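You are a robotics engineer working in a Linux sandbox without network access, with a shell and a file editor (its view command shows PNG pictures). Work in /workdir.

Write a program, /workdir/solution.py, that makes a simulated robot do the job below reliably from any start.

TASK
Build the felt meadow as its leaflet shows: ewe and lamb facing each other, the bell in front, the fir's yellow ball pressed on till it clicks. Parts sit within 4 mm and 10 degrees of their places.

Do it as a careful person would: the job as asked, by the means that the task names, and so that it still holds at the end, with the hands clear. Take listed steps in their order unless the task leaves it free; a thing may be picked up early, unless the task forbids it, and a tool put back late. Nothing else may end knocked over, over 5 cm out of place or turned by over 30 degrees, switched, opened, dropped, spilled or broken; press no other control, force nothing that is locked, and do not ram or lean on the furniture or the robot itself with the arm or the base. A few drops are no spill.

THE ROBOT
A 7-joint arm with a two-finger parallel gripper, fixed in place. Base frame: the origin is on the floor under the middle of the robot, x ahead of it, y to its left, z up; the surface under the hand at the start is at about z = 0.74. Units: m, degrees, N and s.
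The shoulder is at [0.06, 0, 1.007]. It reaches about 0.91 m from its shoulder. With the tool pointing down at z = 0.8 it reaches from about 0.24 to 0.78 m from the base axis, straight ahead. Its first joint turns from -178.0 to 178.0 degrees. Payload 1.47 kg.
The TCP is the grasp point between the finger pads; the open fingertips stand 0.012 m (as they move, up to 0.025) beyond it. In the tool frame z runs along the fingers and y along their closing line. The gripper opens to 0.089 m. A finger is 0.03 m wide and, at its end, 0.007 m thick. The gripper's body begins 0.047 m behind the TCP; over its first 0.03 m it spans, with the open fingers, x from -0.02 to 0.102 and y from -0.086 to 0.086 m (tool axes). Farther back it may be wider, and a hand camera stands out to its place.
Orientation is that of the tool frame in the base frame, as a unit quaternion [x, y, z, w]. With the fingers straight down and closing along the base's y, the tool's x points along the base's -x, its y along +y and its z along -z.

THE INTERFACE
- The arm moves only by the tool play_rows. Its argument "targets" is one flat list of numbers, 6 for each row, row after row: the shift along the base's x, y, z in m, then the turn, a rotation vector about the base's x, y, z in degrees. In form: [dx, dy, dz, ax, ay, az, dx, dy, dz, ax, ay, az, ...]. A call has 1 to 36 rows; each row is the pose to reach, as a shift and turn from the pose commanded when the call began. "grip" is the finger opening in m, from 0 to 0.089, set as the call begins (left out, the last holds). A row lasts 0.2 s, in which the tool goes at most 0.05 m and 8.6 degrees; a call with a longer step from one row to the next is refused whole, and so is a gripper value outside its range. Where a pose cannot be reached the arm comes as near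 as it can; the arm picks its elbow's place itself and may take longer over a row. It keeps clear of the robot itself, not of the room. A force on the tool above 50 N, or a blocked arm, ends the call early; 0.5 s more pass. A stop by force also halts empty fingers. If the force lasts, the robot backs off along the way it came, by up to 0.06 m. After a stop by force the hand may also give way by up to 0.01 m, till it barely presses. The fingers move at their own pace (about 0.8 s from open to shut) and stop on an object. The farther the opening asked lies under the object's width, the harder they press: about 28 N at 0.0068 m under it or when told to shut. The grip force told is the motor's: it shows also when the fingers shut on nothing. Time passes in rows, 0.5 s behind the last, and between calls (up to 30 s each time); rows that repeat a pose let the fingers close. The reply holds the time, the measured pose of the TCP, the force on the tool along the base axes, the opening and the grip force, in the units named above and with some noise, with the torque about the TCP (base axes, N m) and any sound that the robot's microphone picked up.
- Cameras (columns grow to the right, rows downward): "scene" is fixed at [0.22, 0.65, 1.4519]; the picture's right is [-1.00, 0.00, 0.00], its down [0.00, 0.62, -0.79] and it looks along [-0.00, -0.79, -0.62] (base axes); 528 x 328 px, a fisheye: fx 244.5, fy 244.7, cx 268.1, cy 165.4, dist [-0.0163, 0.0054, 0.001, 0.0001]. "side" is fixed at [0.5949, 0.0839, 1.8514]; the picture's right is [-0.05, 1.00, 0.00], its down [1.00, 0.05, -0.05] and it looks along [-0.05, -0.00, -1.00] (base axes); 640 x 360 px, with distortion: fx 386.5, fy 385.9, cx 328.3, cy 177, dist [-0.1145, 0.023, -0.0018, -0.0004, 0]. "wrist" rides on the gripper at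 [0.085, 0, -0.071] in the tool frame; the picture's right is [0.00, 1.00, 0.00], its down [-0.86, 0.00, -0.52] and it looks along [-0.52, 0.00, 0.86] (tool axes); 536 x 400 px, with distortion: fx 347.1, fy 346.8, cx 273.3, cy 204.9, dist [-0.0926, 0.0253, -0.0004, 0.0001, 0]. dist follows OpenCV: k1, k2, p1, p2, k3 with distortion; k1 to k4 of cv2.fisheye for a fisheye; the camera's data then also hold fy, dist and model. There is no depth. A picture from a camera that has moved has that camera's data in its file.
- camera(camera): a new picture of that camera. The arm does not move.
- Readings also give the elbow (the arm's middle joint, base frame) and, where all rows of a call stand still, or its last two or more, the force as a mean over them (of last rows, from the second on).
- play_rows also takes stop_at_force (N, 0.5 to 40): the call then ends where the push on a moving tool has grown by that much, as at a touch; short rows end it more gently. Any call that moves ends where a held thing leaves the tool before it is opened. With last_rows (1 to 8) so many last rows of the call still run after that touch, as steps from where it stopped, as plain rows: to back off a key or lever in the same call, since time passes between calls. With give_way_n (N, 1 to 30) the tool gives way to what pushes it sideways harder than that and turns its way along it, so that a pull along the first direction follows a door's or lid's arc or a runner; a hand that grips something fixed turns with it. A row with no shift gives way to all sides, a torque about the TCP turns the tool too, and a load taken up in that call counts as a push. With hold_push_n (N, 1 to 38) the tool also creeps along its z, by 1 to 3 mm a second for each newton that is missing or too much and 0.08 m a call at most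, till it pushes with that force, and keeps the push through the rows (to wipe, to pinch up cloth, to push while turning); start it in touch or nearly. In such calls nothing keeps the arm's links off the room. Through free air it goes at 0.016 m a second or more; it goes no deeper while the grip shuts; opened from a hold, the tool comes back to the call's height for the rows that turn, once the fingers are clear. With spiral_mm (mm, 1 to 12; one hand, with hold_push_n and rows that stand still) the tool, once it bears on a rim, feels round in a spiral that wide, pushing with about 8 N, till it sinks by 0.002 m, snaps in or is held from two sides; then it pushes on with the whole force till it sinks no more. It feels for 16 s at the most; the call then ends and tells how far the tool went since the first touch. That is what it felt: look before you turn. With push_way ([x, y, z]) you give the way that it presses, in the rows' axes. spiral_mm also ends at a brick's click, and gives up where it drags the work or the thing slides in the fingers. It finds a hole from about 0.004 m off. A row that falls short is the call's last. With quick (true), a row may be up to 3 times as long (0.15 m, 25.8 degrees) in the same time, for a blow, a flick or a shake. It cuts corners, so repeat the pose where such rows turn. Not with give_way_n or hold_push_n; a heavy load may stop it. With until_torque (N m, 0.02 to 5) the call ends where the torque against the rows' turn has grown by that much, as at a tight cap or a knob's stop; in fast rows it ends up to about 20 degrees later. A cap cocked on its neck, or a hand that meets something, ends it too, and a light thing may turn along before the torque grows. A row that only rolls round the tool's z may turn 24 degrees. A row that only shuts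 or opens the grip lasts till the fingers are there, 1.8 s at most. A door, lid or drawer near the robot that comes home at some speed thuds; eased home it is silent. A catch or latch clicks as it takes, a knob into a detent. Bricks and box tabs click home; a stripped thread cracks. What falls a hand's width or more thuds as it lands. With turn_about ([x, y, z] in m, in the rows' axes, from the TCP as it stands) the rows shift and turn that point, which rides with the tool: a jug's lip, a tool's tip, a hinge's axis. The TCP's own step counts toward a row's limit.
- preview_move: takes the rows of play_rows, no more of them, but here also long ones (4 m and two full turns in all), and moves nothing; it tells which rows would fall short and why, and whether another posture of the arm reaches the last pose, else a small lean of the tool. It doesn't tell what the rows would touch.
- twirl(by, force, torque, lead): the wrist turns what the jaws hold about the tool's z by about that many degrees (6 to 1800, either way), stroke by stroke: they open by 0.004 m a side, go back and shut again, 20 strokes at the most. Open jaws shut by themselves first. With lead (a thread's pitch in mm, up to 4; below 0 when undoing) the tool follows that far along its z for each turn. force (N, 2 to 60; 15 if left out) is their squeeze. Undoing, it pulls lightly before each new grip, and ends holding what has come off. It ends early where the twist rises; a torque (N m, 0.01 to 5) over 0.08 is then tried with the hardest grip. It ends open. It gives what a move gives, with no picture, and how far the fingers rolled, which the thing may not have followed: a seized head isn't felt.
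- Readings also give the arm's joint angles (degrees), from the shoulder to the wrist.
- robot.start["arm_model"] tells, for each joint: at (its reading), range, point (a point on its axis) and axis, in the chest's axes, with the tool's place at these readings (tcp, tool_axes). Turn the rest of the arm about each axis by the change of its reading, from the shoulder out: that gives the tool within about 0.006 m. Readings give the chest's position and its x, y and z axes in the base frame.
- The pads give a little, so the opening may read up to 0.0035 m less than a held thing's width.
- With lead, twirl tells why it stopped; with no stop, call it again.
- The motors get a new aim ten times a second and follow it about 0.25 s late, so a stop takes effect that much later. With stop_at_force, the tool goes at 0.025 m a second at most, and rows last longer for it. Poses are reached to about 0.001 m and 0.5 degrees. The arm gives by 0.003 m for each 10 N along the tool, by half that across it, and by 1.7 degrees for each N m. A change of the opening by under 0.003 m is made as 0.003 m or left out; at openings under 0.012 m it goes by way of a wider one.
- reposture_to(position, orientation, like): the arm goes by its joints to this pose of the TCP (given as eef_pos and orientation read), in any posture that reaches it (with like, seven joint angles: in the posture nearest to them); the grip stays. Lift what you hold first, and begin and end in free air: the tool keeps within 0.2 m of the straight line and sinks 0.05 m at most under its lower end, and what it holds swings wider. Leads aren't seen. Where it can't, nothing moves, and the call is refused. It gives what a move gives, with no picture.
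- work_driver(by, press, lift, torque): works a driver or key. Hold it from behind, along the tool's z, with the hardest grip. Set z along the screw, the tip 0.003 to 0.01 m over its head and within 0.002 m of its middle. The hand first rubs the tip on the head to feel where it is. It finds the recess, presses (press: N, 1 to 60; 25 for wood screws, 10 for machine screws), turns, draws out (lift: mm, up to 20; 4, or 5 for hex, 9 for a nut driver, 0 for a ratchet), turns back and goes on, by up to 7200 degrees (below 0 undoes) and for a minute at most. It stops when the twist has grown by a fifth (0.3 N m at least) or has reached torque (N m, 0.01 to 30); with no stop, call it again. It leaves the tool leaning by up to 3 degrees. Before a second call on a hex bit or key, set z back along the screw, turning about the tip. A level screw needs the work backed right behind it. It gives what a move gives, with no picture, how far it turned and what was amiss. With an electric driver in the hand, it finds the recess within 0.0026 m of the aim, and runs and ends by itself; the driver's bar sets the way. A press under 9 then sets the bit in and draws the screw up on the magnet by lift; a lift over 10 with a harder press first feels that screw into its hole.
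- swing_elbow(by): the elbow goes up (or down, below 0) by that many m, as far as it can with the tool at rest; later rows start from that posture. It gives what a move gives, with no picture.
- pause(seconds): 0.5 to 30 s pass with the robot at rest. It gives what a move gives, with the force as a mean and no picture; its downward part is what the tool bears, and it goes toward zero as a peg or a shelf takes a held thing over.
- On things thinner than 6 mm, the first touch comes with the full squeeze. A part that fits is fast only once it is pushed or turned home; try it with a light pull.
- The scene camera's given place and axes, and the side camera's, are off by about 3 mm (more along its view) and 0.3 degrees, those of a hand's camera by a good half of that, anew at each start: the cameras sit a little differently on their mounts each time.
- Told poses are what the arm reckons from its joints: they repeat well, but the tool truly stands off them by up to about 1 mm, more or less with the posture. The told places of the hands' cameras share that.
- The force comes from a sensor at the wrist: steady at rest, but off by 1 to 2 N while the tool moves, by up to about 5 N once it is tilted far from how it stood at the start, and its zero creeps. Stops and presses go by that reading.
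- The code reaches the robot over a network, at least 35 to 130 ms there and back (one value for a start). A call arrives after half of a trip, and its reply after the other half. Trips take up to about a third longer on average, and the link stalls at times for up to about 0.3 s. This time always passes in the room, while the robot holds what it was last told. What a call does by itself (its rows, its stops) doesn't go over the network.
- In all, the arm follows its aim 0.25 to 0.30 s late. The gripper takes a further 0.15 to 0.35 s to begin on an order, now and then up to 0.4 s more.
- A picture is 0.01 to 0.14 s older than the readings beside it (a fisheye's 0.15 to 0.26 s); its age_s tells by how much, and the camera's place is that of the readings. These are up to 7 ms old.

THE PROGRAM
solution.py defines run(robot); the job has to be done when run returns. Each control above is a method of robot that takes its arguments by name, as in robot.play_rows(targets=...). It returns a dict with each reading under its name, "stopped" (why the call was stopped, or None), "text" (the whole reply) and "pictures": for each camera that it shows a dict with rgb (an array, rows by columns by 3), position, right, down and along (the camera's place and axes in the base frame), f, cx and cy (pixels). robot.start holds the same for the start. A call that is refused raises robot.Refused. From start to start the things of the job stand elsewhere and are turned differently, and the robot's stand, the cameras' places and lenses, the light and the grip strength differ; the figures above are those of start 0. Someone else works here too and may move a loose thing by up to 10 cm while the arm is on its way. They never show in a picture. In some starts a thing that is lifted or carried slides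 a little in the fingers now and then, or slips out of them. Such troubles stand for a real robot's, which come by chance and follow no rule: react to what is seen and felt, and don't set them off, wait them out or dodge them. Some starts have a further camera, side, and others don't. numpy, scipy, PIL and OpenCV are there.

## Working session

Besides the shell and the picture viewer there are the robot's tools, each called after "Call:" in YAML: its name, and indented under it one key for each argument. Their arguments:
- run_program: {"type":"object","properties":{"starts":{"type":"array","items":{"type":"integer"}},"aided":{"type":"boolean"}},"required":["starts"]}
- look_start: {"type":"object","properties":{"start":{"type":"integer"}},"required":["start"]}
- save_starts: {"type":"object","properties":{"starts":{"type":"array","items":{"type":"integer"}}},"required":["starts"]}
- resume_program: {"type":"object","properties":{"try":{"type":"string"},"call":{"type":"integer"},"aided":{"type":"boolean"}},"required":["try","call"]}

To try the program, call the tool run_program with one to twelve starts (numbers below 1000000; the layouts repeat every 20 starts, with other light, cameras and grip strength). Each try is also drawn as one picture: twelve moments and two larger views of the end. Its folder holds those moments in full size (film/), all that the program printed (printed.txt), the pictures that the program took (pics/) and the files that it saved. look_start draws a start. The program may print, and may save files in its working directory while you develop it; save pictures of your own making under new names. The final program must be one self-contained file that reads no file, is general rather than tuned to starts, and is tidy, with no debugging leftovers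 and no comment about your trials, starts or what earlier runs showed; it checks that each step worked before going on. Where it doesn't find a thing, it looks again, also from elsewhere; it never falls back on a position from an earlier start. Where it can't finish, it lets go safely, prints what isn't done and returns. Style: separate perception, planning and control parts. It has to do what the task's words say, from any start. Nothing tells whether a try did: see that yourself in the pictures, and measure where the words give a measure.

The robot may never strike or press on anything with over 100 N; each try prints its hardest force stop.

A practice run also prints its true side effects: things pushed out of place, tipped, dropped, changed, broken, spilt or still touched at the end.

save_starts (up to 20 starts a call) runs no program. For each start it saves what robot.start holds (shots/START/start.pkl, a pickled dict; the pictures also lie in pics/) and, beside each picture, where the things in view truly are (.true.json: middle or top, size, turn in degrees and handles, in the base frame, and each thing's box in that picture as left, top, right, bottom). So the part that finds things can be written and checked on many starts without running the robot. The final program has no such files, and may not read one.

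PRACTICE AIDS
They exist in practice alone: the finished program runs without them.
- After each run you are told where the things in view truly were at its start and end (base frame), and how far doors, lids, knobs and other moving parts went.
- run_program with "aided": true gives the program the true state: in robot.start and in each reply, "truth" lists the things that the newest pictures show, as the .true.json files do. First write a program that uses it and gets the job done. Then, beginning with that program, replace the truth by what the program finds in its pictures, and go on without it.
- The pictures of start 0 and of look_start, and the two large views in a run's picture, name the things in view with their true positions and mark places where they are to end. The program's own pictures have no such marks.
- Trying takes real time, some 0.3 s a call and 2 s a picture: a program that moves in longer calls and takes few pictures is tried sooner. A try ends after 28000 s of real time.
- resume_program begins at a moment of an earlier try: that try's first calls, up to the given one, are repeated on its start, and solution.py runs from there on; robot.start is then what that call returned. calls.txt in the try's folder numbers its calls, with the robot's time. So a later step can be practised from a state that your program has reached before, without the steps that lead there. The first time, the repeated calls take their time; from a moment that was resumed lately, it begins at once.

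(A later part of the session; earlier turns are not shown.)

```bash
cd /workdir && cat src/25_scene.py src/30_plan.py
```

```text
class Scene:
    """What is known of the bench: the board, the slab and the small parts, loose or in their seats."""

    def __init__(self):
        self.tone, self.mount = None, CAMERA
        self.board = self.slab = self.ground = None
        self.things, self.seated = [], {}
        self.last_seen = {}         # for each part that has gone missing, the place where it was

    def lay_out(self, board, slab=None):
        self.board, self.slab = board, slab
        self.ground = Relief(board).plus(*self.others(*self.things))

    def others(self, *but):
        return [thing for thing in [self.board, self.slab] + self.things if thing and thing not in but]

    def relief(self, without=None):
        return self.ground.plus(*(thing for thing in self.things if thing is not without))

    def loose(self, part):
        """The loose parts of a kind; those that lie about come before those on stands."""
        return sorted((thing for thing in self.things if thing.part is part and thing not in self.seated.values()),
                      key=self.on_stand)

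    def lacks(self, part):
        return sum(thing.part is part for thing in self.things) < sum(seat.part is part for seat in SEATS)

    def base(self, seat):
        return next((thing for other, thing in self.seated.items() if other.part is seat.base), self.slab)

    def stack(self, base):
        """A thing and all that is seated on it."""
        riders = [thing for seat, thing in self.seated.items() if seat.base is base.part]
        return [base] + [thing for rider in riders for thing in self.stack(rider)]

    def move(self, base, to):
        by = to @ inverse(base.pose)
        for thing in self.stack(base):
            thing.pose = by @ thing.pose

    def forget(self, base):
        for thing in self.stack(base):
            self.things.remove(thing)
            self.last_seen[thing.part] = thing.middle
        self.seated = {seat: thing for seat, thing in self.seated.items() if thing in self.things}

    def on_stand(self, thing):
        return thing.tilt < 8 and any(gap(thing.pose, self.board.pose @ at) < 4 for at in STANDS.get(thing.part, []))

    def floats(self, thing):
        """Whether a thing seems to stand upright in the air."""
        return thing.tilt < 8 and not self.on_stand(thing) and thing.pose[2, 3] > self.ground.height(thing.pose[:3, 3]) + 1.7

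    def fit_on_stand(self, thing, views):
        """The fit of a part that stands in a hole or on a pin, where it can only lean or turn a little."""
        spread = (0.6, 0.6, 0.3, 1.2, 1.2, 0.01) if thing.part.round else (2, 2, 0.3, 0.5, 0.5, 15)
        fitted = refine(thing, views, self.others(thing), spread, (5, 3, 2, 2), pivot=np.zeros(3))
        return fitted, match(fitted, views, self.others(thing))

    def spot(self, part, views):
        """Looks in the views for a missing part: on its stands, on the bench and on top of other things."""
        for at in STANDS.get(part, []):
            start = Thing(part, self.board.pose @ at)
            if self.lacks(part) and all(gap(start.pose, thing.pose) > 6 for thing in self.things):
                thing, rating = self.fit_on_stand(start, views)
                if rating.good:
                    self.things.append(thing)
        if self.lacks(part):
            found = find(part, views, self.others(), self.ground) or find(part, views, self.others(), self.relief())
            if found:
                self.things.append(found[0])

    def take_stock(self, views):
        """Notes every part that these views show; those on stands and large ones first, as they hide others."""
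        for part in sorted({seat.part for seat in SEATS}, key=lambda part: (part not in STANDS, -part.areas.sum())):
            self.spot(part, views)

    def update(self, thing, views):
        """Fits a loose thing anew to close views; tells whether the fit is beyond doubt."""
        others = self.others(thing)
        if self.on_stand(thing):
            fitted, rating = self.fit_on_stand(thing, views)
        else:
            fitted, rating = locate(thing.part, views, thing.middle, others, self.ground, earlier=[thing])
        if not (rating.good and match(fitted, views[-1:], others).good):
            self.forget(thing)
            self.spot(thing.part, views[-1:])
            raise Trouble(f"the {thing.part.name} is not where it was")
        thing.pose = fitted.pose
        return rating.score > 0.6 and not self.floats(thing)

    def fit_base(self, seat, view, held):
        """Fits anew what a part is about to go on; tells whether it is still about where it was."""
        base = self.base(seat)
        others = self.others(base) + [held]
        pivot, spread = seat.at[:3, 3], (1.5, 1.5, 0.4, 0.7, 0.7, 2)
        if base.part is SLAB:
            spread = (1.0, 1.0, 0.01, 0.01, 0.01, 0.2)
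        elif base.part is TRUNK:
            pivot, spread = np.zeros(3), (0.4, 0.4, 0.3, 2, 2, 0.01)
        fitted = refine(base, [view], others, spread, (8, 5, 3, 2, 2), pivot=pivot)
        there = match(fitted, [view], others).edge > 0.45
        if there:
            self.move(base, fitted.pose)
        return there

    @staticmethod
    def fit_held(held, hold, view):
        """The fit of what the hand holds, which may have slid down or swung between the pads."""
        spread = (0.6, 0.3, 2.5, 0.5, 1.5, 0.01 if held.part.round else 1.5)
        fits = [refine(Thing(held.part, raised(held.pose, -slide)), [view], [], spread, (6, 4, 3, 2),
                       view.tool[:3, :3], np.array(hold.at)) for slide in (0, 4, 8)]
        return max(fits, key=lambda fit: match(fit, [view], []).edge - 0.025 * gap(fit.pose, held.pose))

    def fit_seated(self, seat, views):
        """How much too high a part stands in its seat; None if the views do not show it there."""
        goal, known = self.base(seat).pose @ seat.at, self.seated.get(seat)
        others = self.others(known)
        spread = (0.8, 0.8, 2.5, 1.5, 1.5, 0.01 if seat.part.round else 3)
        fits = [refine(Thing(seat.part, raised(goal, lift)), views, others, spread, pivot=np.array(seat.mouth))
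                for lift in (0, 4, 8)]
        thing, rating = max(((fit, match(fit, views, others)) for fit in fits),
                            key=lambda pair: pair[1].score - 0.01 * gap(pair[0].pose, goal))
        shift = thing.middle - carry(goal, seat.part.middle)
        angle = angle_between(thing.pose[:3, 2], goal[:3, 2]) if seat.part.round else np.linalg.norm(swing(goal, thing.pose))
        shown = rating.fill > 0.9 and rating.edge > 0.25 if seat.part is POMPOM else rating.good
        if not shown or np.hypot(*shift[:2]) > 3.3 or angle > 8 or shift[2] < -5:
            return None
        if known is None:
            self.things.append(thing)
        self.seated.setdefault(seat, thing).pose = thing.pose
        return shift[2]


# ---------------------------------------------------------------------------------------------
# Planning: grasps, views and paths that the arm reaches and that keep the hand off everything.
# ---------------------------------------------------------------------------------------------

SHOULDER = np.array([60.0, 0.0, 1007.0])
FINGERS_DOWN = np.diag([-1.0, 1.0, -1.0])
LONGEST_STRETCH = 644.0
FINGER_GAPS = (8.0, 5.0, 3.5)   # room between an open finger and a part, best first
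ROW_SHIFT, ROW_TURN = 45.0, 7.5


def hand_turn(yaw, lean=0.0, roll=0.0):
    """The tool's orientation: the camera looks toward yaw, and more level the greater the lean."""
    angles = np.stack(np.broadcast_arrays(yaw, np.negative(lean), roll), -1)
    return Rotation.from_euler("ZYX", angles, degrees=True).as_matrix() @ FINGERS_DOWN


def hand_angles(tools):
    """About the angle of the last joint, and the hand's lean and roll."""
    rot = tools[..., :3, :3] @ FINGERS_DOWN
    return (wrap(heading(tools[..., :3, 3] - SHOULDER) + 180 - heading(rot[..., 0])),
            np.degrees(np.arcsin(np.clip(rot[..., 2, 0], -1, 1))),
            np.degrees(np.arctan2(rot[..., 2, 1], rot[..., 2, 2])))


def flange(tools):
    """Where the hand joins the arm, seen from the shoulder."""
    return tools[..., :3, 3] - 247 * tools[..., :3, 2] - SHOULDER


def stretch(tools):
    """How far the arm's wrist has to be from its shoulder."""
    along, end = tools[..., :3, 2], flange(tools)
    outward = unit(end - along * (end * along).sum(-1, keepdims=True))
    return np.linalg.norm(end - 76 * outward, axis=-1)


def strain(tools):
    """How awkward these poses are for the arm; infinite where it cannot take them."""
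    wrist, lean, roll = hand_angles(tools)
    length = stretch(tools)
    cost = (lean / 20) ** 2 + (roll / 12) ** 2 + (wrist / 110) ** 4 + np.maximum(length - 620, 0) / 8
    clear = np.linalg.norm(flange(tools)[..., :2], axis=-1) > 200
    able = clear & (length < LONGEST_STRETCH) & (abs(wrist) < 135) & (abs(lean) < 61) & (abs(roll) < 31)
    return np.where(able, cost, np.inf)


def within_reach(tool):
    """The pose, drawn in toward the robot as far as the arm needs."""
    inward = unit((SHOULDER - tool[:3, 3]) * (1, 1, 0))
    tools = shifted(tool, np.outer(np.arange(0, 150, 3), inward))
    return tools[(stretch(tools) < LONGEST_STRETCH).argmax()]


def skin(corners, step):
    """Points all over the surface of a convex shape."""
    points = []
    for a, b, c in corners[ConvexHull(corners).simplices]:
        count = int(np.linalg.norm([b - a, c - a, c - b], axis=1).max() / step * 1.5) + 1
        i, j = np.nonzero(np.add.outer(range(count + 1), range(count + 1)) <= count)
        points.append(a + (np.outer(i, b - a) + np.outer(j, c - a)) / count)
    points = np.vstack(points)
    return np.vstack([corners, points[np.unique((points / step).round(), axis=0, return_index=True)[1]]])


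@lru_cache(maxsize=None)
def hand_points(opening):
    """Points on the fingers' ends, and points on the rest of the hand."""
    shapes = fingers(opening)
    ends = [skin(corners, 4.5) for corners in shapes[::3]]
    rest = [skin(corners, 13) for corners in shapes[1::3] + shapes[2::3] + HAND[:-2]]
    return np.float32(np.vstack(ends)), np.float32(np.vstack(rest + [skin(corners, 26) for corners in HAND[-2:]]))


class Relief:
    """The heights of the things on the bench, on a grid in the board's frame."""
    CELL = 1.5
    CORNER = np.array([-660.0, -480.0])
    SHAPE = (860, 600)

    def __init__(self, board, ground=None):
        self.board, self.back = board, inverse(board.pose)
        self.heights = np.full(self.SHAPE, TABLE_TOP, np.float32) if ground is None else ground.copy()

    def cells(self, points):
        flat = (points @ np.float32(self.back[:2, :3].T) + np.float32(self.back[:2, 3] - self.CORNER)) / self.CELL + 0.5
        return tuple(np.moveaxis(np.clip(flat, 0, np.subtract(self.SHAPE, 1)).astype(np.int32), -1, 0))

    def grid(self):
        """The places of the rows and of the columns in the board's frame."""
        return [corner + self.CELL * index for corner, index in zip(self.CORNER, np.ogrid[:self.SHAPE[0], :self.SHAPE[1]])]

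    def height(self, points):
        return self.heights[self.cells(points)]

    def on_table(self, point):
        x, y, _ = carry(self.back, point)
        return -500 < x < 425 and -190 < y < 205

    def plus(self, *things):
        out = Relief(self.board, self.heights)
        for thing, piece in ((thing, piece) for thing in things for piece in thing.part.pieces if piece.faces is None):
            rows, columns = (np.arange(i.min(), i.max() + 1) for i in self.cells(carry(thing.pose, piece.corners)))
            cells = np.stack(np.meshgrid(rows, columns, indexing="ij"), -1).reshape(-1, 2)
            above = np.c_[cells * self.CELL + self.CORNER, np.full(len(cells), 500)]
            into = inverse(thing.pose) @ self.board.pose
            drops = piece.entry(carry(into, above), -into[:3, 2])
            index = tuple(cells.T)
            out.heights[index] = np.maximum(out.heights[index], self.board.pose[2, 3] + 500 - drops)
        return out


class Space:
    """Where the hand may be. A pose that clears the relief can be reached straight from above."""

    def __init__(self, relief):
        self.relief = relief
        heights = np.maximum(relief.heights, furniture(*relief.grid()), dtype=np.float32)
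        self.tight, self.roomy, self.wide = (
            cv2.dilate(heights, cv2.getStructuringElement(cv2.MORPH_ELLIPSE, (size, size))) for size in (3, 7, 11))

    def _above(self, tools, points, *maps):
        points = np.float32(points) @ np.float32(np.swapaxes(tools[:, :3, :3], 1, 2)) + np.float32(tools[:, None, :3, 3])
        cells = self.relief.cells(points)
        return [(points[..., 2] - heights[cells]).min(1) for heights in maps]

    def room(self, tools, opening):
        """How much lower the hand could go at each pose, and whether its fingers come close to something."""
        ends, rest = hand_points(round(opening))
        tight, roomy = self._above(tools, ends, self.tight, self.roomy)
        return np.minimum(tight - 0.7, self._above(tools, rest, self.wide)[0] - 3), roomy < np.minimum(tight - 2, 0)

    def headroom(self, tools, opening, load=np.zeros((0, 3))):
        """How far the hand and its load are above everything near them, and how far above the board."""
        ends, rest = hand_points(round(opening))
        points = np.vstack([ends[::3], rest, load])
        return self._above(tools, points, self.wide, np.broadcast_to(MAT_TOP, self.wide.shape))

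    def hides(self, tools, targets):
        """Whether something stands between the camera and each target."""
        eyes = tools[:, :3, :3] @ CAMERA_AT + tools[:, :3, 3]
        points = targets + (eyes - targets) * np.linspace(0.15, 0.9, 30)[:, None, None]
        return (points[..., 2] < self.relief.height(points)).any(0)


def view_pose(target, yaw, dip, distance):
    rot = hand_turn(yaw, CAMERA_DIP - dip)
    along = rot @ [-np.cos(np.radians(CAMERA_DIP)), 0, np.sin(np.radians(CAMERA_DIP))]
    return pose(target - along * np.asarray(distance)[..., None] - rot @ CAMERA_AT, rot)


def plan_view(space, target, yaws, dip, distance, load):
    """The tool's pose for a look at a target, as near as may be to one of these yaws."""
    yaw, dips, scale = np.array(list(product(yaws[0] + np.arange(0, 360, 12), dip + np.arange(-8, 41, 8), (1, 1.2, 1.5, 2)))).T
    tools = view_pose(target, yaw, dips, distance * scale)
    aside = abs(wrap(np.subtract.outer(yaw, yaws))).min(1)
    costs = 0.2 * strain(raised(tools, 15)) + (aside / 30) ** 2 + ((dips - dip) / 14) ** 2 + 4 * (scale - 1)
    costs += 6 * space.hides(tools, target)
    for chosen in np.array_split(np.argsort(costs), 12):
        near, low = space.headroom(tools[chosen], WIDEST, load)
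        free = chosen[(near > 20) & (low > 75) & np.isfinite(costs[chosen])]
        if len(free):
            return tools[free[0]]
    raise Trouble("there is no place to look from")


def state_of(tool):
    """A pose as (x, y, z, wrist, lean, roll); paths run straight in these."""
    return np.r_[tool[:3, 3], hand_angles(tool)]


def tools_at(states):
    yaws = heading(states[:, :3] - SHOULDER) + 180 - states[:, 3]
    return pose(states[:, :3], hand_turn(yaws, states[:, 4], states[:, 5]))


def paced(states, step):
    """Tool poses, a row apart, along a line of states that lie close together."""
    turns = np.linalg.norm(swing(tools_at(states[:-1]), tools_at(states[1:])), axis=1)
    shifts = np.linalg.norm(np.diff(states[:, :3], axis=0), axis=1)
    effort = np.cumsum(np.r_[0, np.maximum(shifts / step, turns / ROW_TURN)])
    marks = np.linspace(0, effort[-1], int(effort[-1]) + 2)[1:]
    return list(tools_at(np.column_stack([np.interp(marks, effort, column) for column in states.T])))


def straight(start, goal, step):
    return paced(np.linspace(start, goal, 30), step)


def arch(heights):
    """The lowest line over these heights that never sags."""
    index = np.arange(len(heights))
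    top = np.sort(ConvexHull(np.c_[np.r_[index, 0, index[-1]], np.r_[heights, 0, 0]]).vertices)[:-2]
    return np.interp(index, top, heights[top])


def flight(space, start, goal, opening, load):
    """Rows that rise, cross over everything and come down; None if the arm cannot go that way."""
    length = np.linalg.norm((goal - start)[:2])
    share = np.linspace(0, 1, int(max(length / 8, abs(goal - start)[3:].max() / 3)) + 3)
    states = start + np.outer(share, goal - start)
    tools = tools_at(states)
    near, low = space.headroom(tools, opening, load)
    underway = np.minimum(share, 1 - share) * length > 60
    lift = arch(states[:, 2] + np.max([0 * near, 15 - near, np.where(underway, 80 - low, 0)], axis=0)) - states[:, 2]
    if stretch(raised(tools, lift)).max() > LONGEST_STRETCH + 5:
        return None
    states[:, 2] += lift
    rows = paced(states, ROW_SHIFT)
    if lift[0] > 2:
        rise = straight(start, states[0], 30)
        rows = rise + rise[-1:] + rows
    if lift[-1] > 2:
        rows += rows[-1:] + straight(states[-1], goal, 25)
    return rows


def plan_route(space, start, goal, opening, load):
    """Rows to the goal: straight over, or else by way of the open middle of the board, turning there."""
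    end = state_of(goal)
    ways = [[start, end]]
    for x in (0, 200):
        hub = carry(space.relief.board.pose, (x, -110, 190))
        ways.append([start, np.r_[hub, start[3:]], np.r_[hub, end[3:]], end])
    for way in ways:
        legs = [flight(space, a, b, opening, load) for a, b in zip(way, way[1:])]
        if None not in legs:
            return sum(legs, [])[:-1] + [goal]
    raise Trouble("there is no free way")


@dataclass(eq=False)
class Grasp:
    hold: Hold
    tool: np.ndarray
    opening: float
    held: np.ndarray            # the part's pose in the tool frame


@dataclass(eq=False)
class Placing:
    goal: np.ndarray            # the part's pose
    opening: float
    short: float                # how far above its goal the part has to be let go


@dataclass(eq=False)
class Target:
    """The poses in which a part may end, how far above them it first touches, and from where it may drop."""
    goals: np.ndarray
    depth: float
    slack: float


def twins(part):
    """The turns of a part that leave it as it was."""
    spins = pose(rot=turn(UP, np.arange(0, 360, 15 if part.round else 360)))
    flipped = pose((0, 0, part.height), turn([1.0, 0, 0], 180)) @ spins
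    return np.vstack([spins, flipped]) if part.reversible else spins


def grips(part):
    """Each way to hold a part: its hold, the tool's pose in the part's frame, and its cost."""
    for rank, hold in enumerate(part.holds):
        for way, roll, lean in product(hold.ways or (90,), hold.rolls, np.arange(-180, 180, 7.5)):
            rot = hand_turn(way - 90, 0, roll) @ turn([0, 1.0, 0], -lean)
            for slide, (shallow, bite) in product((0, 4, -4, 8, -8, 11.5, -11.5), enumerate(hold.bites)):
                at = hold.at + rot @ (slide, 0, bite - fingertip(hold.width))
                yield hold, pose(at, rot), 5 * rank + shallow + (slide / 8) ** 2 + abs(roll) / 2


def clearances(shut_space, open_space, tools, width, slack=0.0, depth=1.0):
    """For each pose: the cost of the best opening, that opening, and how far short the hand has to stop."""
    shut, cramped = shut_space.room(tools, width)
    options = []
    for rank, spare in enumerate(FINGER_GAPS):
        opening = min(width + 2 * spare, WIDEST)
        room, close = open_space.room(tools, opening)
        short = np.maximum(-np.minimum(room, shut), 0)
        cost = 0.7 * rank + 1.5 * (close | cramped) + 4 * short / depth
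        options.append([np.where(short <= slack, cost, np.inf), np.full(len(tools), opening), short])
    options = np.array(options)
    return options[options[:, 0].argmin(0), :, np.arange(len(tools))].T


def reach_costs(tools, rise):
    return np.maximum(strain(tools), strain(raised(tools, rise)))


def place_costs(space, tools, width, target, goals):
    costs, openings, shorts = clearances(space, space, tools, width, target.slack, target.depth)
    return costs + 2 * space.hides(raised(tools, target.depth + 40), goals[:, :3, 3] + UP * (target.depth + 3)), openings, shorts


def plan_grasp(space, thing, target, wrist, variety=0):
    """The best grasp of a thing that also lets the hand put it on the target, or None.
    After a failure, variety makes other grasps come first."""
    holds, local, own = zip(*grips(thing.part))
    local = np.array(local)[:, None]
    starts, beside = thing.pose @ twins(thing.part), Space(space.relief.plus(thing))
    rng = np.random.default_rng(variety)
    picks, places = starts @ local, target.goals @ local
    pick_strain = reach_costs(picks, 25) + abs(hand_angles(picks)[0] - wrist) / 150 + rng.random(len(starts)) * variety
    place_strain = reach_costs(places, target.depth + 15)
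    own = own + rng.random(len(own)) * variety
    bounds = own + pick_strain.min(1) + place_strain.min(1)
    best, least = None, np.inf
    for k in np.argsort(bounds):
        if bounds[k] >= least:
            break
        a, b = (np.flatnonzero(costs[k] - costs[k].min() < least - bounds[k]) for costs in (pick_strain, place_strain))
        taking, openings, _ = clearances(space, beside, picks[k, a], holds[k].width)
        if taking.min() + bounds[k] >= least:
            continue
        putting = place_costs(space, places[k, b], holds[k].width, target, target.goals[b])[0]
        turning = abs(np.subtract.outer(hand_angles(picks[k, a])[0], hand_angles(places[k, b])[0])) / 200
        totals = own[k] + np.add.outer(taking + pick_strain[k, a], putting + place_strain[k, b]) + turning
        if totals.min() < least:
            least, i = totals.min(), totals.min(1).argmin()
            best = Grasp(holds[k], picks[k, a[i]], openings[i], inverse(local[k, 0]))
    return best


def plan_placing(space, held, width, target, wrist, stickiness=200):
    """The best way to put what the hand holds on the target, or None."""
    tools = target.goals @ inverse(held)
    costs, openings, shorts = place_costs(space, tools, width, target, target.goals)
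    costs = costs + reach_costs(tools, target.depth + 15) + abs(hand_angles(tools)[0] - wrist) / stickiness
    best = costs.argmin()
    return Placing(target.goals[best], openings[best], shorts[best]) if np.isfinite(costs[best]) else None


def seat_target(seat, base):
    return Target(base.pose @ seat.at @ twins(seat.part), seat.depth, seat.depth - seat.enough)


def parking_targets(relief, thing, steepest):
    """Ways to set a thing down on the freest spot of the board: upright first, then ever more tilted."""
    x, y = relief.grid()
    free = cv2.distanceTransform(np.uint8(abs(relief.heights - MAT_TOP) < 1), cv2.DIST_L2, 5) * relief.CELL
    spots = carry(relief.board.pose, np.stack(np.broadcast_arrays(x, y, MAT_TOP - TABLE_TOP), -1)[::4, ::4])
    merit = (np.minimum(free[::4, ::4], thing.part.radius + 35) - np.linalg.norm(spots - thing.middle, axis=-1) / 60
             - np.maximum(np.linalg.norm((spots - SHOULDER)[..., :2], axis=-1) - 600, 0) / 4)
    spot = spots.reshape(-1, 3)[merit.argmax()]
    for tilt in (0, 15, 30, 60, 85):
        if tilt == 0 or tilt < steepest:
            tips = turn([[1.0, 0, 0], [-1, 0, 0], [0, 1, 0], [0, -1, 0]][:4 if tilt else 1], tilt)
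            rots = (turn(UP, np.arange(0, 360, 15))[:, None] @ tips).reshape(-1, 3, 3)
            at = spot - rots @ thing.part.middle
            at[:, 2] = MAT_TOP - (rots[:, 2] @ thing.part.corners.T).min(1)
            yield Target(pose(at, rots), 6.0, 6.0)


def sighting(tool, load, point):
    """The tool's pose drawn aside till the camera sees a point past the fingers and their load."""
    def bearing(points):
        return np.degrees(np.arctan2(CAMERA_AT[0] - points[..., 0], points[..., 2] - CAMERA_AT[2]))

    edge = bearing(np.vstack([load, box((PAD,), (0,), (-10, 25))])).min()
    for back in range(0, 80, 5):
        aside = shifted(tool, -back * unit(tool[:3, 0] * (1, 1, 0)))
        if bearing(carry(inverse(aside), point)) < edge - 5:
            break
    return aside
```

```bash
cd /workdir && cat src/40_arm.py src/50_job.py
```

```text
# ---------------------------------------------------------------------------------------------
# Control: the arm's moves and what it feels.
# ---------------------------------------------------------------------------------------------

class Dropped(Trouble):
    """What the hand held has slipped out."""


class Arm:
    def __init__(self, robot):
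        self.robot = robot
        self.clicked = False        # whether a click has been heard since the last part was taken
        self._read(robot.start)
        self.aim = self.pose        # the pose that the arm was last told to hold

    def _read(self, reply):
        self.pose = pose(1000 * np.array(reply["eef_pos"]), Rotation.from_quat(reply["orientation"]).as_matrix())
        self.force = np.array(reply.get("mean force", reply["force"]))
        self.opening, self.squeeze = 1000 * reply["grip_width"], reply["gripper_force"]
        self.last_joint = reply["joint angles"][6]
        self.clicked |= any(word in reply.get("text", "").partition("heard")[2] for word in ("snap", "click"))

    @property
    def state(self):
        """The aim as (x, y, z, wrist, lean, roll), with the wrist's angle on the side where the joint is."""
        state = state_of(self.aim)
        state[3] = self.last_joint + wrap(state[3] - self.last_joint)
        return state

    def play(self, poses, opening=None, **options):
        """Goes through the poses, one a row; tells whether a touch that was asked for ended the move."""
        if opening is not None:
            options["grip"] = float(opening) / 1000
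        for first in range(0, len(poses), 36):
            rows, start = np.array(poses[first:first + 36]), self.aim
            shifts = (rows[:, :3, 3] - start[:3, 3]) / 1000
            try:
                reply = self.robot.play_rows(targets=np.c_[shifts, swing(start, rows)].ravel().tolist(), **options)
            except self.robot.Refused as refusal:
                raise Trouble(f"a move was refused: {refusal}") from None
            self._read(reply)
            self.aim, stopped = rows[-1], reply["stopped"]
            if stopped and "as much as was asked" in stopped:
                way = unit(shifts[-1])
                self.aim = pose(start[:3, 3] + way * (way @ (self.pose[:3, 3] - start[:3, 3])), self.pose[:3, :3])
                return True
            if stopped:
                self.aim = self.pose
                raise (Dropped if "left the tool" in stopped else Trouble)(stopped)
        return False

    def _off(self, goal):
        """How far the hand is from a pose; a degree counts as 1.5 mm."""
        return max(gap(self.pose, goal), 1.5 * np.linalg.norm(swing(self.pose, goal)))

    def travel(self, rows, opening=None):
        """Goes through free air and checks that it arrived."""
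        self.play(rows + rows[-1:], opening)
        if self._off(rows[-1]) > 1.5:
            self.aim = self.pose
        if self._off(rows[-1]) > 6:
            raise Trouble("the arm falls short")

    def line(self, goal, step):
        return straight(self.state, state_of(goal), step)

    def slide(self, by, step=15):
        """Shifts the hand in a straight line, or as near to it as the arm reaches."""
        self.travel(self.line(within_reach(shifted(self.aim, by)), step))

    def feel(self, goal, force, step=5):
        """Goes toward a pose in a straight line; tells whether it touched something on the way."""
        return self.play(self.line(goal, step) + [goal], stop_at_force=force)

    def settle(self, goal):
        """Makes up for what is missing of a pose that the hand has all but reached."""
        for _ in range(3):
            if self._off(goal) > 0.65:
                self.aim = self.pose
                self.play([goal, goal])

    def grip(self, opening):
        self.play([self.aim], opening)

    def holds(self, width):
        """Whether the fingers press on something about this wide."""
        return -6 < self.opening - width < 3 and self.squeeze > 1.2

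    def picture(self):
        return self.robot.camera(camera="wrist")["pictures"]["wrist"]


# ---------------------------------------------------------------------------------------------
# The job: survey the bench, then put each part in its seat in the leaflet's order.
# ---------------------------------------------------------------------------------------------

TRIES = 10                      # for each seat
HOPS = [(0, 0, 0)] + [(radius * np.cos(angle), radius * np.sin(angle), 0) for radius, count in ((1.1, 5), (2.2, 9))
                      for angle in np.linspace(0, 2 * np.pi, count, endpoint=False)]


class Job:
    def __init__(self, robot):
        self.arm, self.scene = Arm(robot), Scene()
        self.held = self.hold = None        # the part in the hand, posed in the tool frame, and how it is held
        self.done = set()                   # the seats that have been checked

    # Moving and looking

    @property
    def load(self):
        """The corners of what the hand holds, in the tool frame."""
        return carry(self.held.pose, self.held.part.corners) if self.held else np.zeros((0, 3))

    @property
    def ahead(self):
        """The yaw with which the camera looks across the board toward the robot's side."""
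        return heading(-self.scene.board.pose[:3, 1])

    def go(self, goal, opening=None):
        """Takes the hand and its load to a pose; the fingers move only once they are clear."""
        arm, space = self.arm, Space(self.scene.relief())
        if opening is not None and abs(opening - arm.opening) > 3:
            lack = 8 - min(space.headroom(arm.aim[None], size)[0][0] for size in (arm.opening, opening))
            if lack > 0:
                arm.slide(UP * min(lack, 160), 30)
        arm.travel(plan_route(space, arm.state, goal, max(arm.opening, opening or 0), self.load), opening)

    def look(self):
        return View(self.arm.picture(), self.arm.pose, self.arm.opening, self.scene.tone, self.scene.mount)

    def look_at(self, target, yaws, dip, distance):
        tool = plan_view(Space(self.scene.relief()), target, np.array(yaws), dip, distance, self.load)
        self.go(tool, None if self.held else WIDEST)
        view = self.look()
        if self.held:
            view.clear &= ~view.shadow([carry(view.tool, self.load)], 5)
        return view

    def look_again(self, target, views):
        """Adds a close view of a point from a side that none of these views has."""
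        taken = np.array([heading(-view.tool[:3, 0]) for view in views] or [heading(-self.arm.aim[:3, 0])])
        yaws = np.r_[taken + 65, taken - 65]
        fresh = [yaw for yaw in yaws if abs(wrap(yaw - taken)).min() > 45]
        views.append(self.look_at(target, fresh or yaws, 58, 175))

    # The survey

    def find_board(self):
        """Looks down from high up, in a fan round the robot, till the whole board has been seen."""
        arm, scene, views = self.arm, self.scene, []
        arm.slide(UP * max(1100 - arm.aim[2, 3], 1), ROW_SHIFT)
        for bearing in (20, 50, -10, 80, -40, 110, -70):
            target = SHOULDER * (1, 1, 0) + turn(UP, bearing) @ (490, 0, MAT_TOP)
            arm.travel(arm.line(view_pose(target, bearing + 180, 92, 570), ROW_SHIFT), WIDEST)
            picture = arm.picture()
            scene.tone = board_tone(picture["rgb"]) if scene.tone is None else scene.tone
            if scene.tone is not None:
                views.append(View(picture, arm.pose, arm.opening, scene.tone, scene.mount))
                found = rectangle(views, "mat", MAT_TOP)
                if found and abs(np.array(found[1]) - np.ptp(BOARD.corners, axis=0)[:2]).max() < 20:
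                    facing = 180 * (carry(inverse(found[0]), SHOULDER)[1] > 0)
                    return scene.lay_out(Thing(BOARD, found[0] @ pose((0, 0, TABLE_TOP - MAT_TOP), turn(UP, facing))))
        raise Trouble("the board is not to be seen")

    def scan(self, aside, height):
        """Pictures of the whole board from above."""
        spots = [carry(self.scene.board.pose, (x, -10, MAT_TOP - TABLE_TOP)) for x in (-340, -170, 0, 170, 320)]
        if gap(pose(spots[-1]), self.arm.pose) < gap(pose(spots[0]), self.arm.pose):
            spots.reverse()
        return [self.look_at(spot, [self.ahead + aside], 90, height) for spot in spots]

    def round_the_slab(self, dip, distance):
        """Pictures of the slab from three sides."""
        middle = raised(self.scene.slab.pose, SLAB_HEIGHT)[:3, 3]
        return [self.look_at(middle, [self.ahead + aside], dip + more, distance) for aside, more in ((-75, 0), (0, 12), (75, 0))]

    def survey(self):
        """Measures the camera's mount, the board and the slab; gives the pictures."""
        scene = self.scene
        for aside in (0, 40, -40):
            views = self.scan(aside, 380)
            if scene.slab is None:
                scene.mount = calibrate(views)
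            board, slab = flat_thing(BOARD, views, TABLE_TOP), flat_thing(SLAB, views, MAT_TOP, scene.slab)
            if board and slab:
                break
        else:
            raise Trouble("the slab is not to be seen")
        if scene.slab:
            scene.move(scene.slab, slab.pose)
        scene.lay_out(board, slab)
        close = self.round_the_slab(70, 300)
        scene.move(slab, refine(slab, close, scene.things, (2, 2, 0.01, 0.01, 0.01, 1), (4, 3, 2)).pose)
        return views + close

    def search(self, seat):
        """The loose part for a seat, or None if it turns out to sit there.
        A missing part is looked for where it last was, and then everywhere."""
        scene, part = self.scene, seat.part
        if scene.lacks(part) and part in scene.last_seen:
            spot = np.r_[scene.last_seen.pop(part)[:2], MAT_TOP]
            near_seat = np.linalg.norm((spot - (scene.base(seat).pose @ seat.at)[:3, 3])[:2]) < 30
            if near_seat and self.inspect(seat) is not None:
                return None
            scene.spot(part, [self.look_at(spot, [heading(SHOULDER - spot) + aside], 78, 290) for aside in (-50, 50)])
        for aside, height in ((0, 330), (60, 300), (-60, 300)):
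            if not scene.loose(part) or scene.lacks(part) and not aside:
                scene.spot(part, self.scan(aside, height))
        if scene.loose(part):
            return scene.loose(part)[0]
        if self.inspect(seat) is None:
            raise Trouble(f"the {part.name} is not to be seen")
        return None

    # Taking a part

    def choose(self, thing, seat, variety):
        """A grasp and a parking target: none if the part can go straight to its seat,
        else a free spot where a part that lies tipped or hemmed in is set down first."""
        space = Space(self.scene.relief(thing))
        direct = [seat_target(seat, self.scene.base(seat))]
        parking = list(parking_targets(space.relief, thing, thing.tilt - 20))
        slender = thing.part in (BLACK_LEG, BROWN_LEG, TRUNK)
        targets = direct + parking if slender or thing.tilt < 8 else parking[:1] + direct * (thing.tilt < 35) + parking[1:]
        for target in targets:
            grasp = plan_grasp(space, thing, target, self.arm.state[3], variety)
            if grasp:
                return grasp, None if target in direct else target
        return None, None

    def hover(self, thing, grasp, above):
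        """Brings the open fingers over a thing."""
        top = carry(thing.pose, thing.part.corners)[:, 2].max()
        self.go(within_reach(raised(grasp.tool, above + max(top - grasp.tool[2, 3], 0))), grasp.opening)

    def approach(self, thing, seat, variety):
        """Measures a thing from the side and from right above, and from more sides while there is doubt."""
        scene, views = self.scene, []
        grasp, parking = self.choose(thing, seat, variety)
        if not (grasp and scene.on_stand(thing)):
            yaw = heading(-grasp.tool[:3, 0] if grasp else SHOULDER - thing.middle)
            views.append(self.look_at(thing.middle, [yaw + 70, yaw - 70], 62, 170))
            scene.update(thing, views)
            grasp, parking = self.choose(thing, seat, variety)
        for look in range(3):
            if grasp and look == 0:
                self.hover(thing, grasp, 45)
                views.append(self.look())
            else:
                self.look_again(thing.middle, views)
            sure = scene.update(thing, views)
            grasp, parking = self.choose(thing, seat, variety)
            if sure and grasp:
                break
        if grasp is None:
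            raise Trouble(f"there is no way to grip the {thing.part.name}")
        return grasp, parking

    def take(self, thing, grasp):
        arm, hold = self.arm, grasp.hold
        self.hover(thing, grasp, 30)
        if arm.feel(raised(grasp.tool, 25), 4) or arm.feel(raised(grasp.tool, 3), 4):
            raise Trouble(f"the fingers met something at the {thing.part.name}")
        arm.settle(raised(grasp.tool, 3))
        if arm.feel(grasp.tool, 3, 1.5):
            arm.slide(UP * 0.7)
        arm.grip(hold.width - hold.squeeze if hold.squeeze else 0)
        if not arm.holds(hold.width):
            arm.grip(grasp.opening)
            raise Trouble(f"the grip on the {thing.part.name} is not as planned")
        held = inverse(arm.pose) @ grasp.tool @ grasp.held
        held[1, 3] -= carry(held, hold.at)[1]
        self.scene.forget(thing)
        self.held, self.hold, arm.clicked = Thing(thing.part, held), hold, False
        arm.slide(UP * 18, 6)

    # Putting it down

    def placing(self, target, stickiness):
        space = Space(self.scene.relief())
        return plan_placing(space, self.held.pose, self.hold.width, target, self.arm.state[3], stickiness)

    def release(self, opening):
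        thing = Thing(self.held.part, self.arm.pose @ self.held.pose)
        self.arm.grip(opening)
        self.held = None
        self.scene.things.append(thing)
        return thing

    def park(self, targets):
        """Sets down what the hand holds on a free spot."""
        arm = self.arm
        placing = next(filter(None, (self.placing(target, 200) for target in targets)), None)
        if placing is None:
            raise Trouble(f"there is no way to set the {self.held.part.name} down")
        tool = raised(placing.goal @ inverse(self.held.pose), placing.short)
        self.go(raised(tool, 20))
        arm.feel(raised(tool, 0 if placing.short else -3), 3, 2.5)
        self.release(placing.opening)
        arm.slide(UP * 20)

    def sight(self, seat):
        """Hovers over a seat and measures both it and the part in the hand; tells whether the seat is there."""
        arm, scene, held = self.arm, self.scene, self.held
        base = scene.base(seat)
        placing = self.placing(seat_target(seat, base), 200)
        if placing is None:
            raise Trouble(f"the {held.part.name} does not reach its seat as it is held")
        mouth = carry(base.pose @ seat.at, np.add(seat.mouth, UP * seat.depth))
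        hover = raised(placing.goal @ inverse(held.pose), seat.depth + 35)
        self.go(within_reach(sighting(hover, self.load, mouth)))
        if not arm.holds(self.hold.width):
            raise Trouble(f"the {held.part.name} is not in the hand as planned")
        view = self.look()
        fitted = scene.fit_held(Thing(held.part, arm.pose @ held.pose), self.hold, view)
        held.pose = inverse(arm.pose) @ fitted.pose
        return scene.fit_base(seat, view, fitted)

    def insert(self, seat, placing):
        """Lowers the part into its seat, trying all round where it sits on the rim; tells whether it went in."""
        arm, axis = self.arm, self.scene.base(seat).pose[:3, 2]
        entry = shifted(placing.goal @ inverse(self.held.pose), axis * seat.depth)
        travel = seat.depth - placing.short
        if arm.feel(within_reach(shifted(entry, axis * 15)), 5):
            raise Trouble(f"something is in the way of the {seat.part.name}")
        idle, sunk = arm.force, 0.0
        if not arm.feel(shifted(entry, axis * 4), 4):
            arm.settle(shifted(entry, axis * 4))
        for hop in HOPS:
            start = shifted(entry, hop)
            if any(hop):
                lifted = shifted(arm.aim, axis * max(2.5 + sunk, 2.5))
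                arm.play(arm.line(lifted, 4) + [lifted] + 2 * [shifted(start, axis * max(2.5, 2.5 - sunk))])
            touched = False
            for force in (3, 6):
                touched = arm.feel(shifted(start, -axis * (travel + (0 if placing.short else 6))), force, 2)
                sunk, push = (entry[:3, 3] - arm.pose[:3, 3]) @ axis, (arm.force - idle) @ axis
                if sunk > travel - 1.5:
                    break
            if sunk > seat.enough:
                if touched or push > 2 or placing.short:
                    return True
                break
        arm.slide(axis * (15 + max(sunk, 0)))
        return False

    def put(self, seat):
        for _ in range(3):
            if not self.sight(seat):
                self.survey()
                if not self.sight(seat):
                    raise Trouble(f"the {seat.base.name} is not where it was")
            placing = self.placing(seat_target(seat, self.scene.base(seat)), 10)
            if placing and self.insert(seat, placing):
                self.scene.seated[seat] = self.release(placing.opening)
                return self.arm.slide(UP * 20)
        raise Trouble(f"the {seat.part.name} does not go in")

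    # Checking and pressing home

    def inspect(self, seat):
        """How much too high a part stands in its seat, seen from up to three sides; None if it is not there."""
        views, middle = [], carry(self.scene.base(seat).pose @ seat.at, seat.part.middle)
        for _ in range(3):
            self.look_again(middle, views)
            high = self.scene.fit_seated(seat, views)
            if high is not None and high < 2.8:
                break
        return high

    def press(self, seat, most):
        """Presses a part down with the shut fingertips, till it clicks or the force is this much."""
        arm, thing = self.arm, self.scene.seated[seat]
        axis = self.scene.base(seat).pose[:3, 2]
        top = carry(thing.pose, np.add(seat.mouth, UP * thing.part.height))
        rots = np.array([hand_turn(heading(SHOULDER - top) + aside, lean) for aside, lean in product((0, -40, 40), range(0, -21, -4))])
        tools = pose(top - rots[..., 2] * fingertip(0), rots)
        tool = tools[reach_costs(tools, 10).argmin()]
        self.go(within_reach(raised(tool, 25)), 0)
        arm.feel(raised(tool, 4), 4)
        arm.settle(raised(tool, 4))
        idle, clicked = arm.force, arm.clicked
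        arm.feel(shifted(tool, -axis * 14), 3, 1.5)
        for _ in range(30):
            off = tool[:3, 3] - arm.pose[:3, 3]
            if arm.clicked > clicked or (arm.force - idle) @ axis > most or off @ axis > 16:
                break
            arm.play(2 * [shifted(arm.aim, 0.7 * (off - axis * (off @ axis)) - 1.6 * axis)])
        arm.play([shifted(arm.aim, axis * rise) for rise in (8, 16, 24)])
        arm.aim = arm.pose

    def confirm(self, seat):
        """Checks that a part sits in its seat, and presses it home if it has to be."""
        for presses in range(4):
            high = self.inspect(seat)
            if high is None or seat.part in TIERS and high > 6:
                break
            silent = seat.part is BALL and not self.arm.clicked and presses < 2
            if not silent and (high < 2.8 or seat.part in TIERS or presses > 1 and high < 3.8):
                return self.done.add(seat)
            self.press(seat, 42 if seat.part is BALL else 8)
        self.scene.forget(self.scene.seated[seat])
        raise Trouble(f"the {seat.part.name} does not sit in its place")

    def review(self):
        """Looks the whole meadow over; seats that seem amiss have to be checked again."""
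        views = self.round_the_slab(58, 330)
        for seat in SEATS:
            if seat.part not in (BLACK_LEG, BROWN_LEG, TRUNK):
                high = self.scene.fit_seated(seat, views)
                if high is None or high > 3.5:
                    self.done.discard(seat)

    # The whole

    def step(self, seat, variety):
        """Takes a part to its seat and checks it there, or only sets it down so that it can be gripped anew."""
        thing = None if seat in self.scene.seated else self.search(seat)
        if thing:
            grasp, parking = self.approach(thing, seat, variety)
            self.take(thing, grasp)
            if parking:
                return self.park([parking])
            self.put(seat)
        self.confirm(seat)

    def free_the_hand(self, trouble):
        """After a trouble: backs off, and sets down what the hand still holds."""
        arm = self.arm
        for last_resort in (False, False, True):
            if self.held and (isinstance(trouble, Dropped) or arm.opening < 3):
                self.scene.last_seen[self.held.part], self.held = arm.pose[:3, 3], None
            try:
                if self.held and last_resort:
                    arm.feel(raised(arm.aim, TABLE_TOP - arm.aim[2, 3]), 3)
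                    self.release(min(self.hold.width + 10, WIDEST))
                arm.slide(UP * 25)
                if self.held:
                    self.park(parking_targets(self.scene.relief(), Thing(self.held.part, arm.pose @ self.held.pose), 90))
                return
            except Trouble as another:
                trouble = another

    def fill(self, seat):
        """Works on a seat till its part sits there."""
        failures = 0
        for _ in range(TRIES):
            try:
                self.step(seat, failures)
            except Trouble as trouble:
                print(f"Trouble with the {seat.part.name}: {trouble}")
                failures += 1
                self.free_the_hand(trouble)
            if seat not in self.missing():
                return
        raise Trouble(f"the {seat.part.name} could not be put in its place")

    def missing(self):
        return [seat for seat in SEATS if seat not in self.done or seat not in self.scene.seated]

    def build(self):
        self.find_board()
        self.scene.take_stock(self.survey())
        for review in (True, False):
            while self.missing():
                self.done &= set(self.scene.seated)
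                self.fill(self.missing()[0])
            if review:
                self.review()
        self.arm.slide(UP * 60, 30)


def run(robot):
    job = Job(robot)
    try:
        job.build()
    except Trouble as trouble:
        print(f"Stopped: {trouble}")
    missing = [seat.part.name for seat in job.missing()]
    print("Not done: " + ", ".join(missing) if missing else "The meadow is built.")
```

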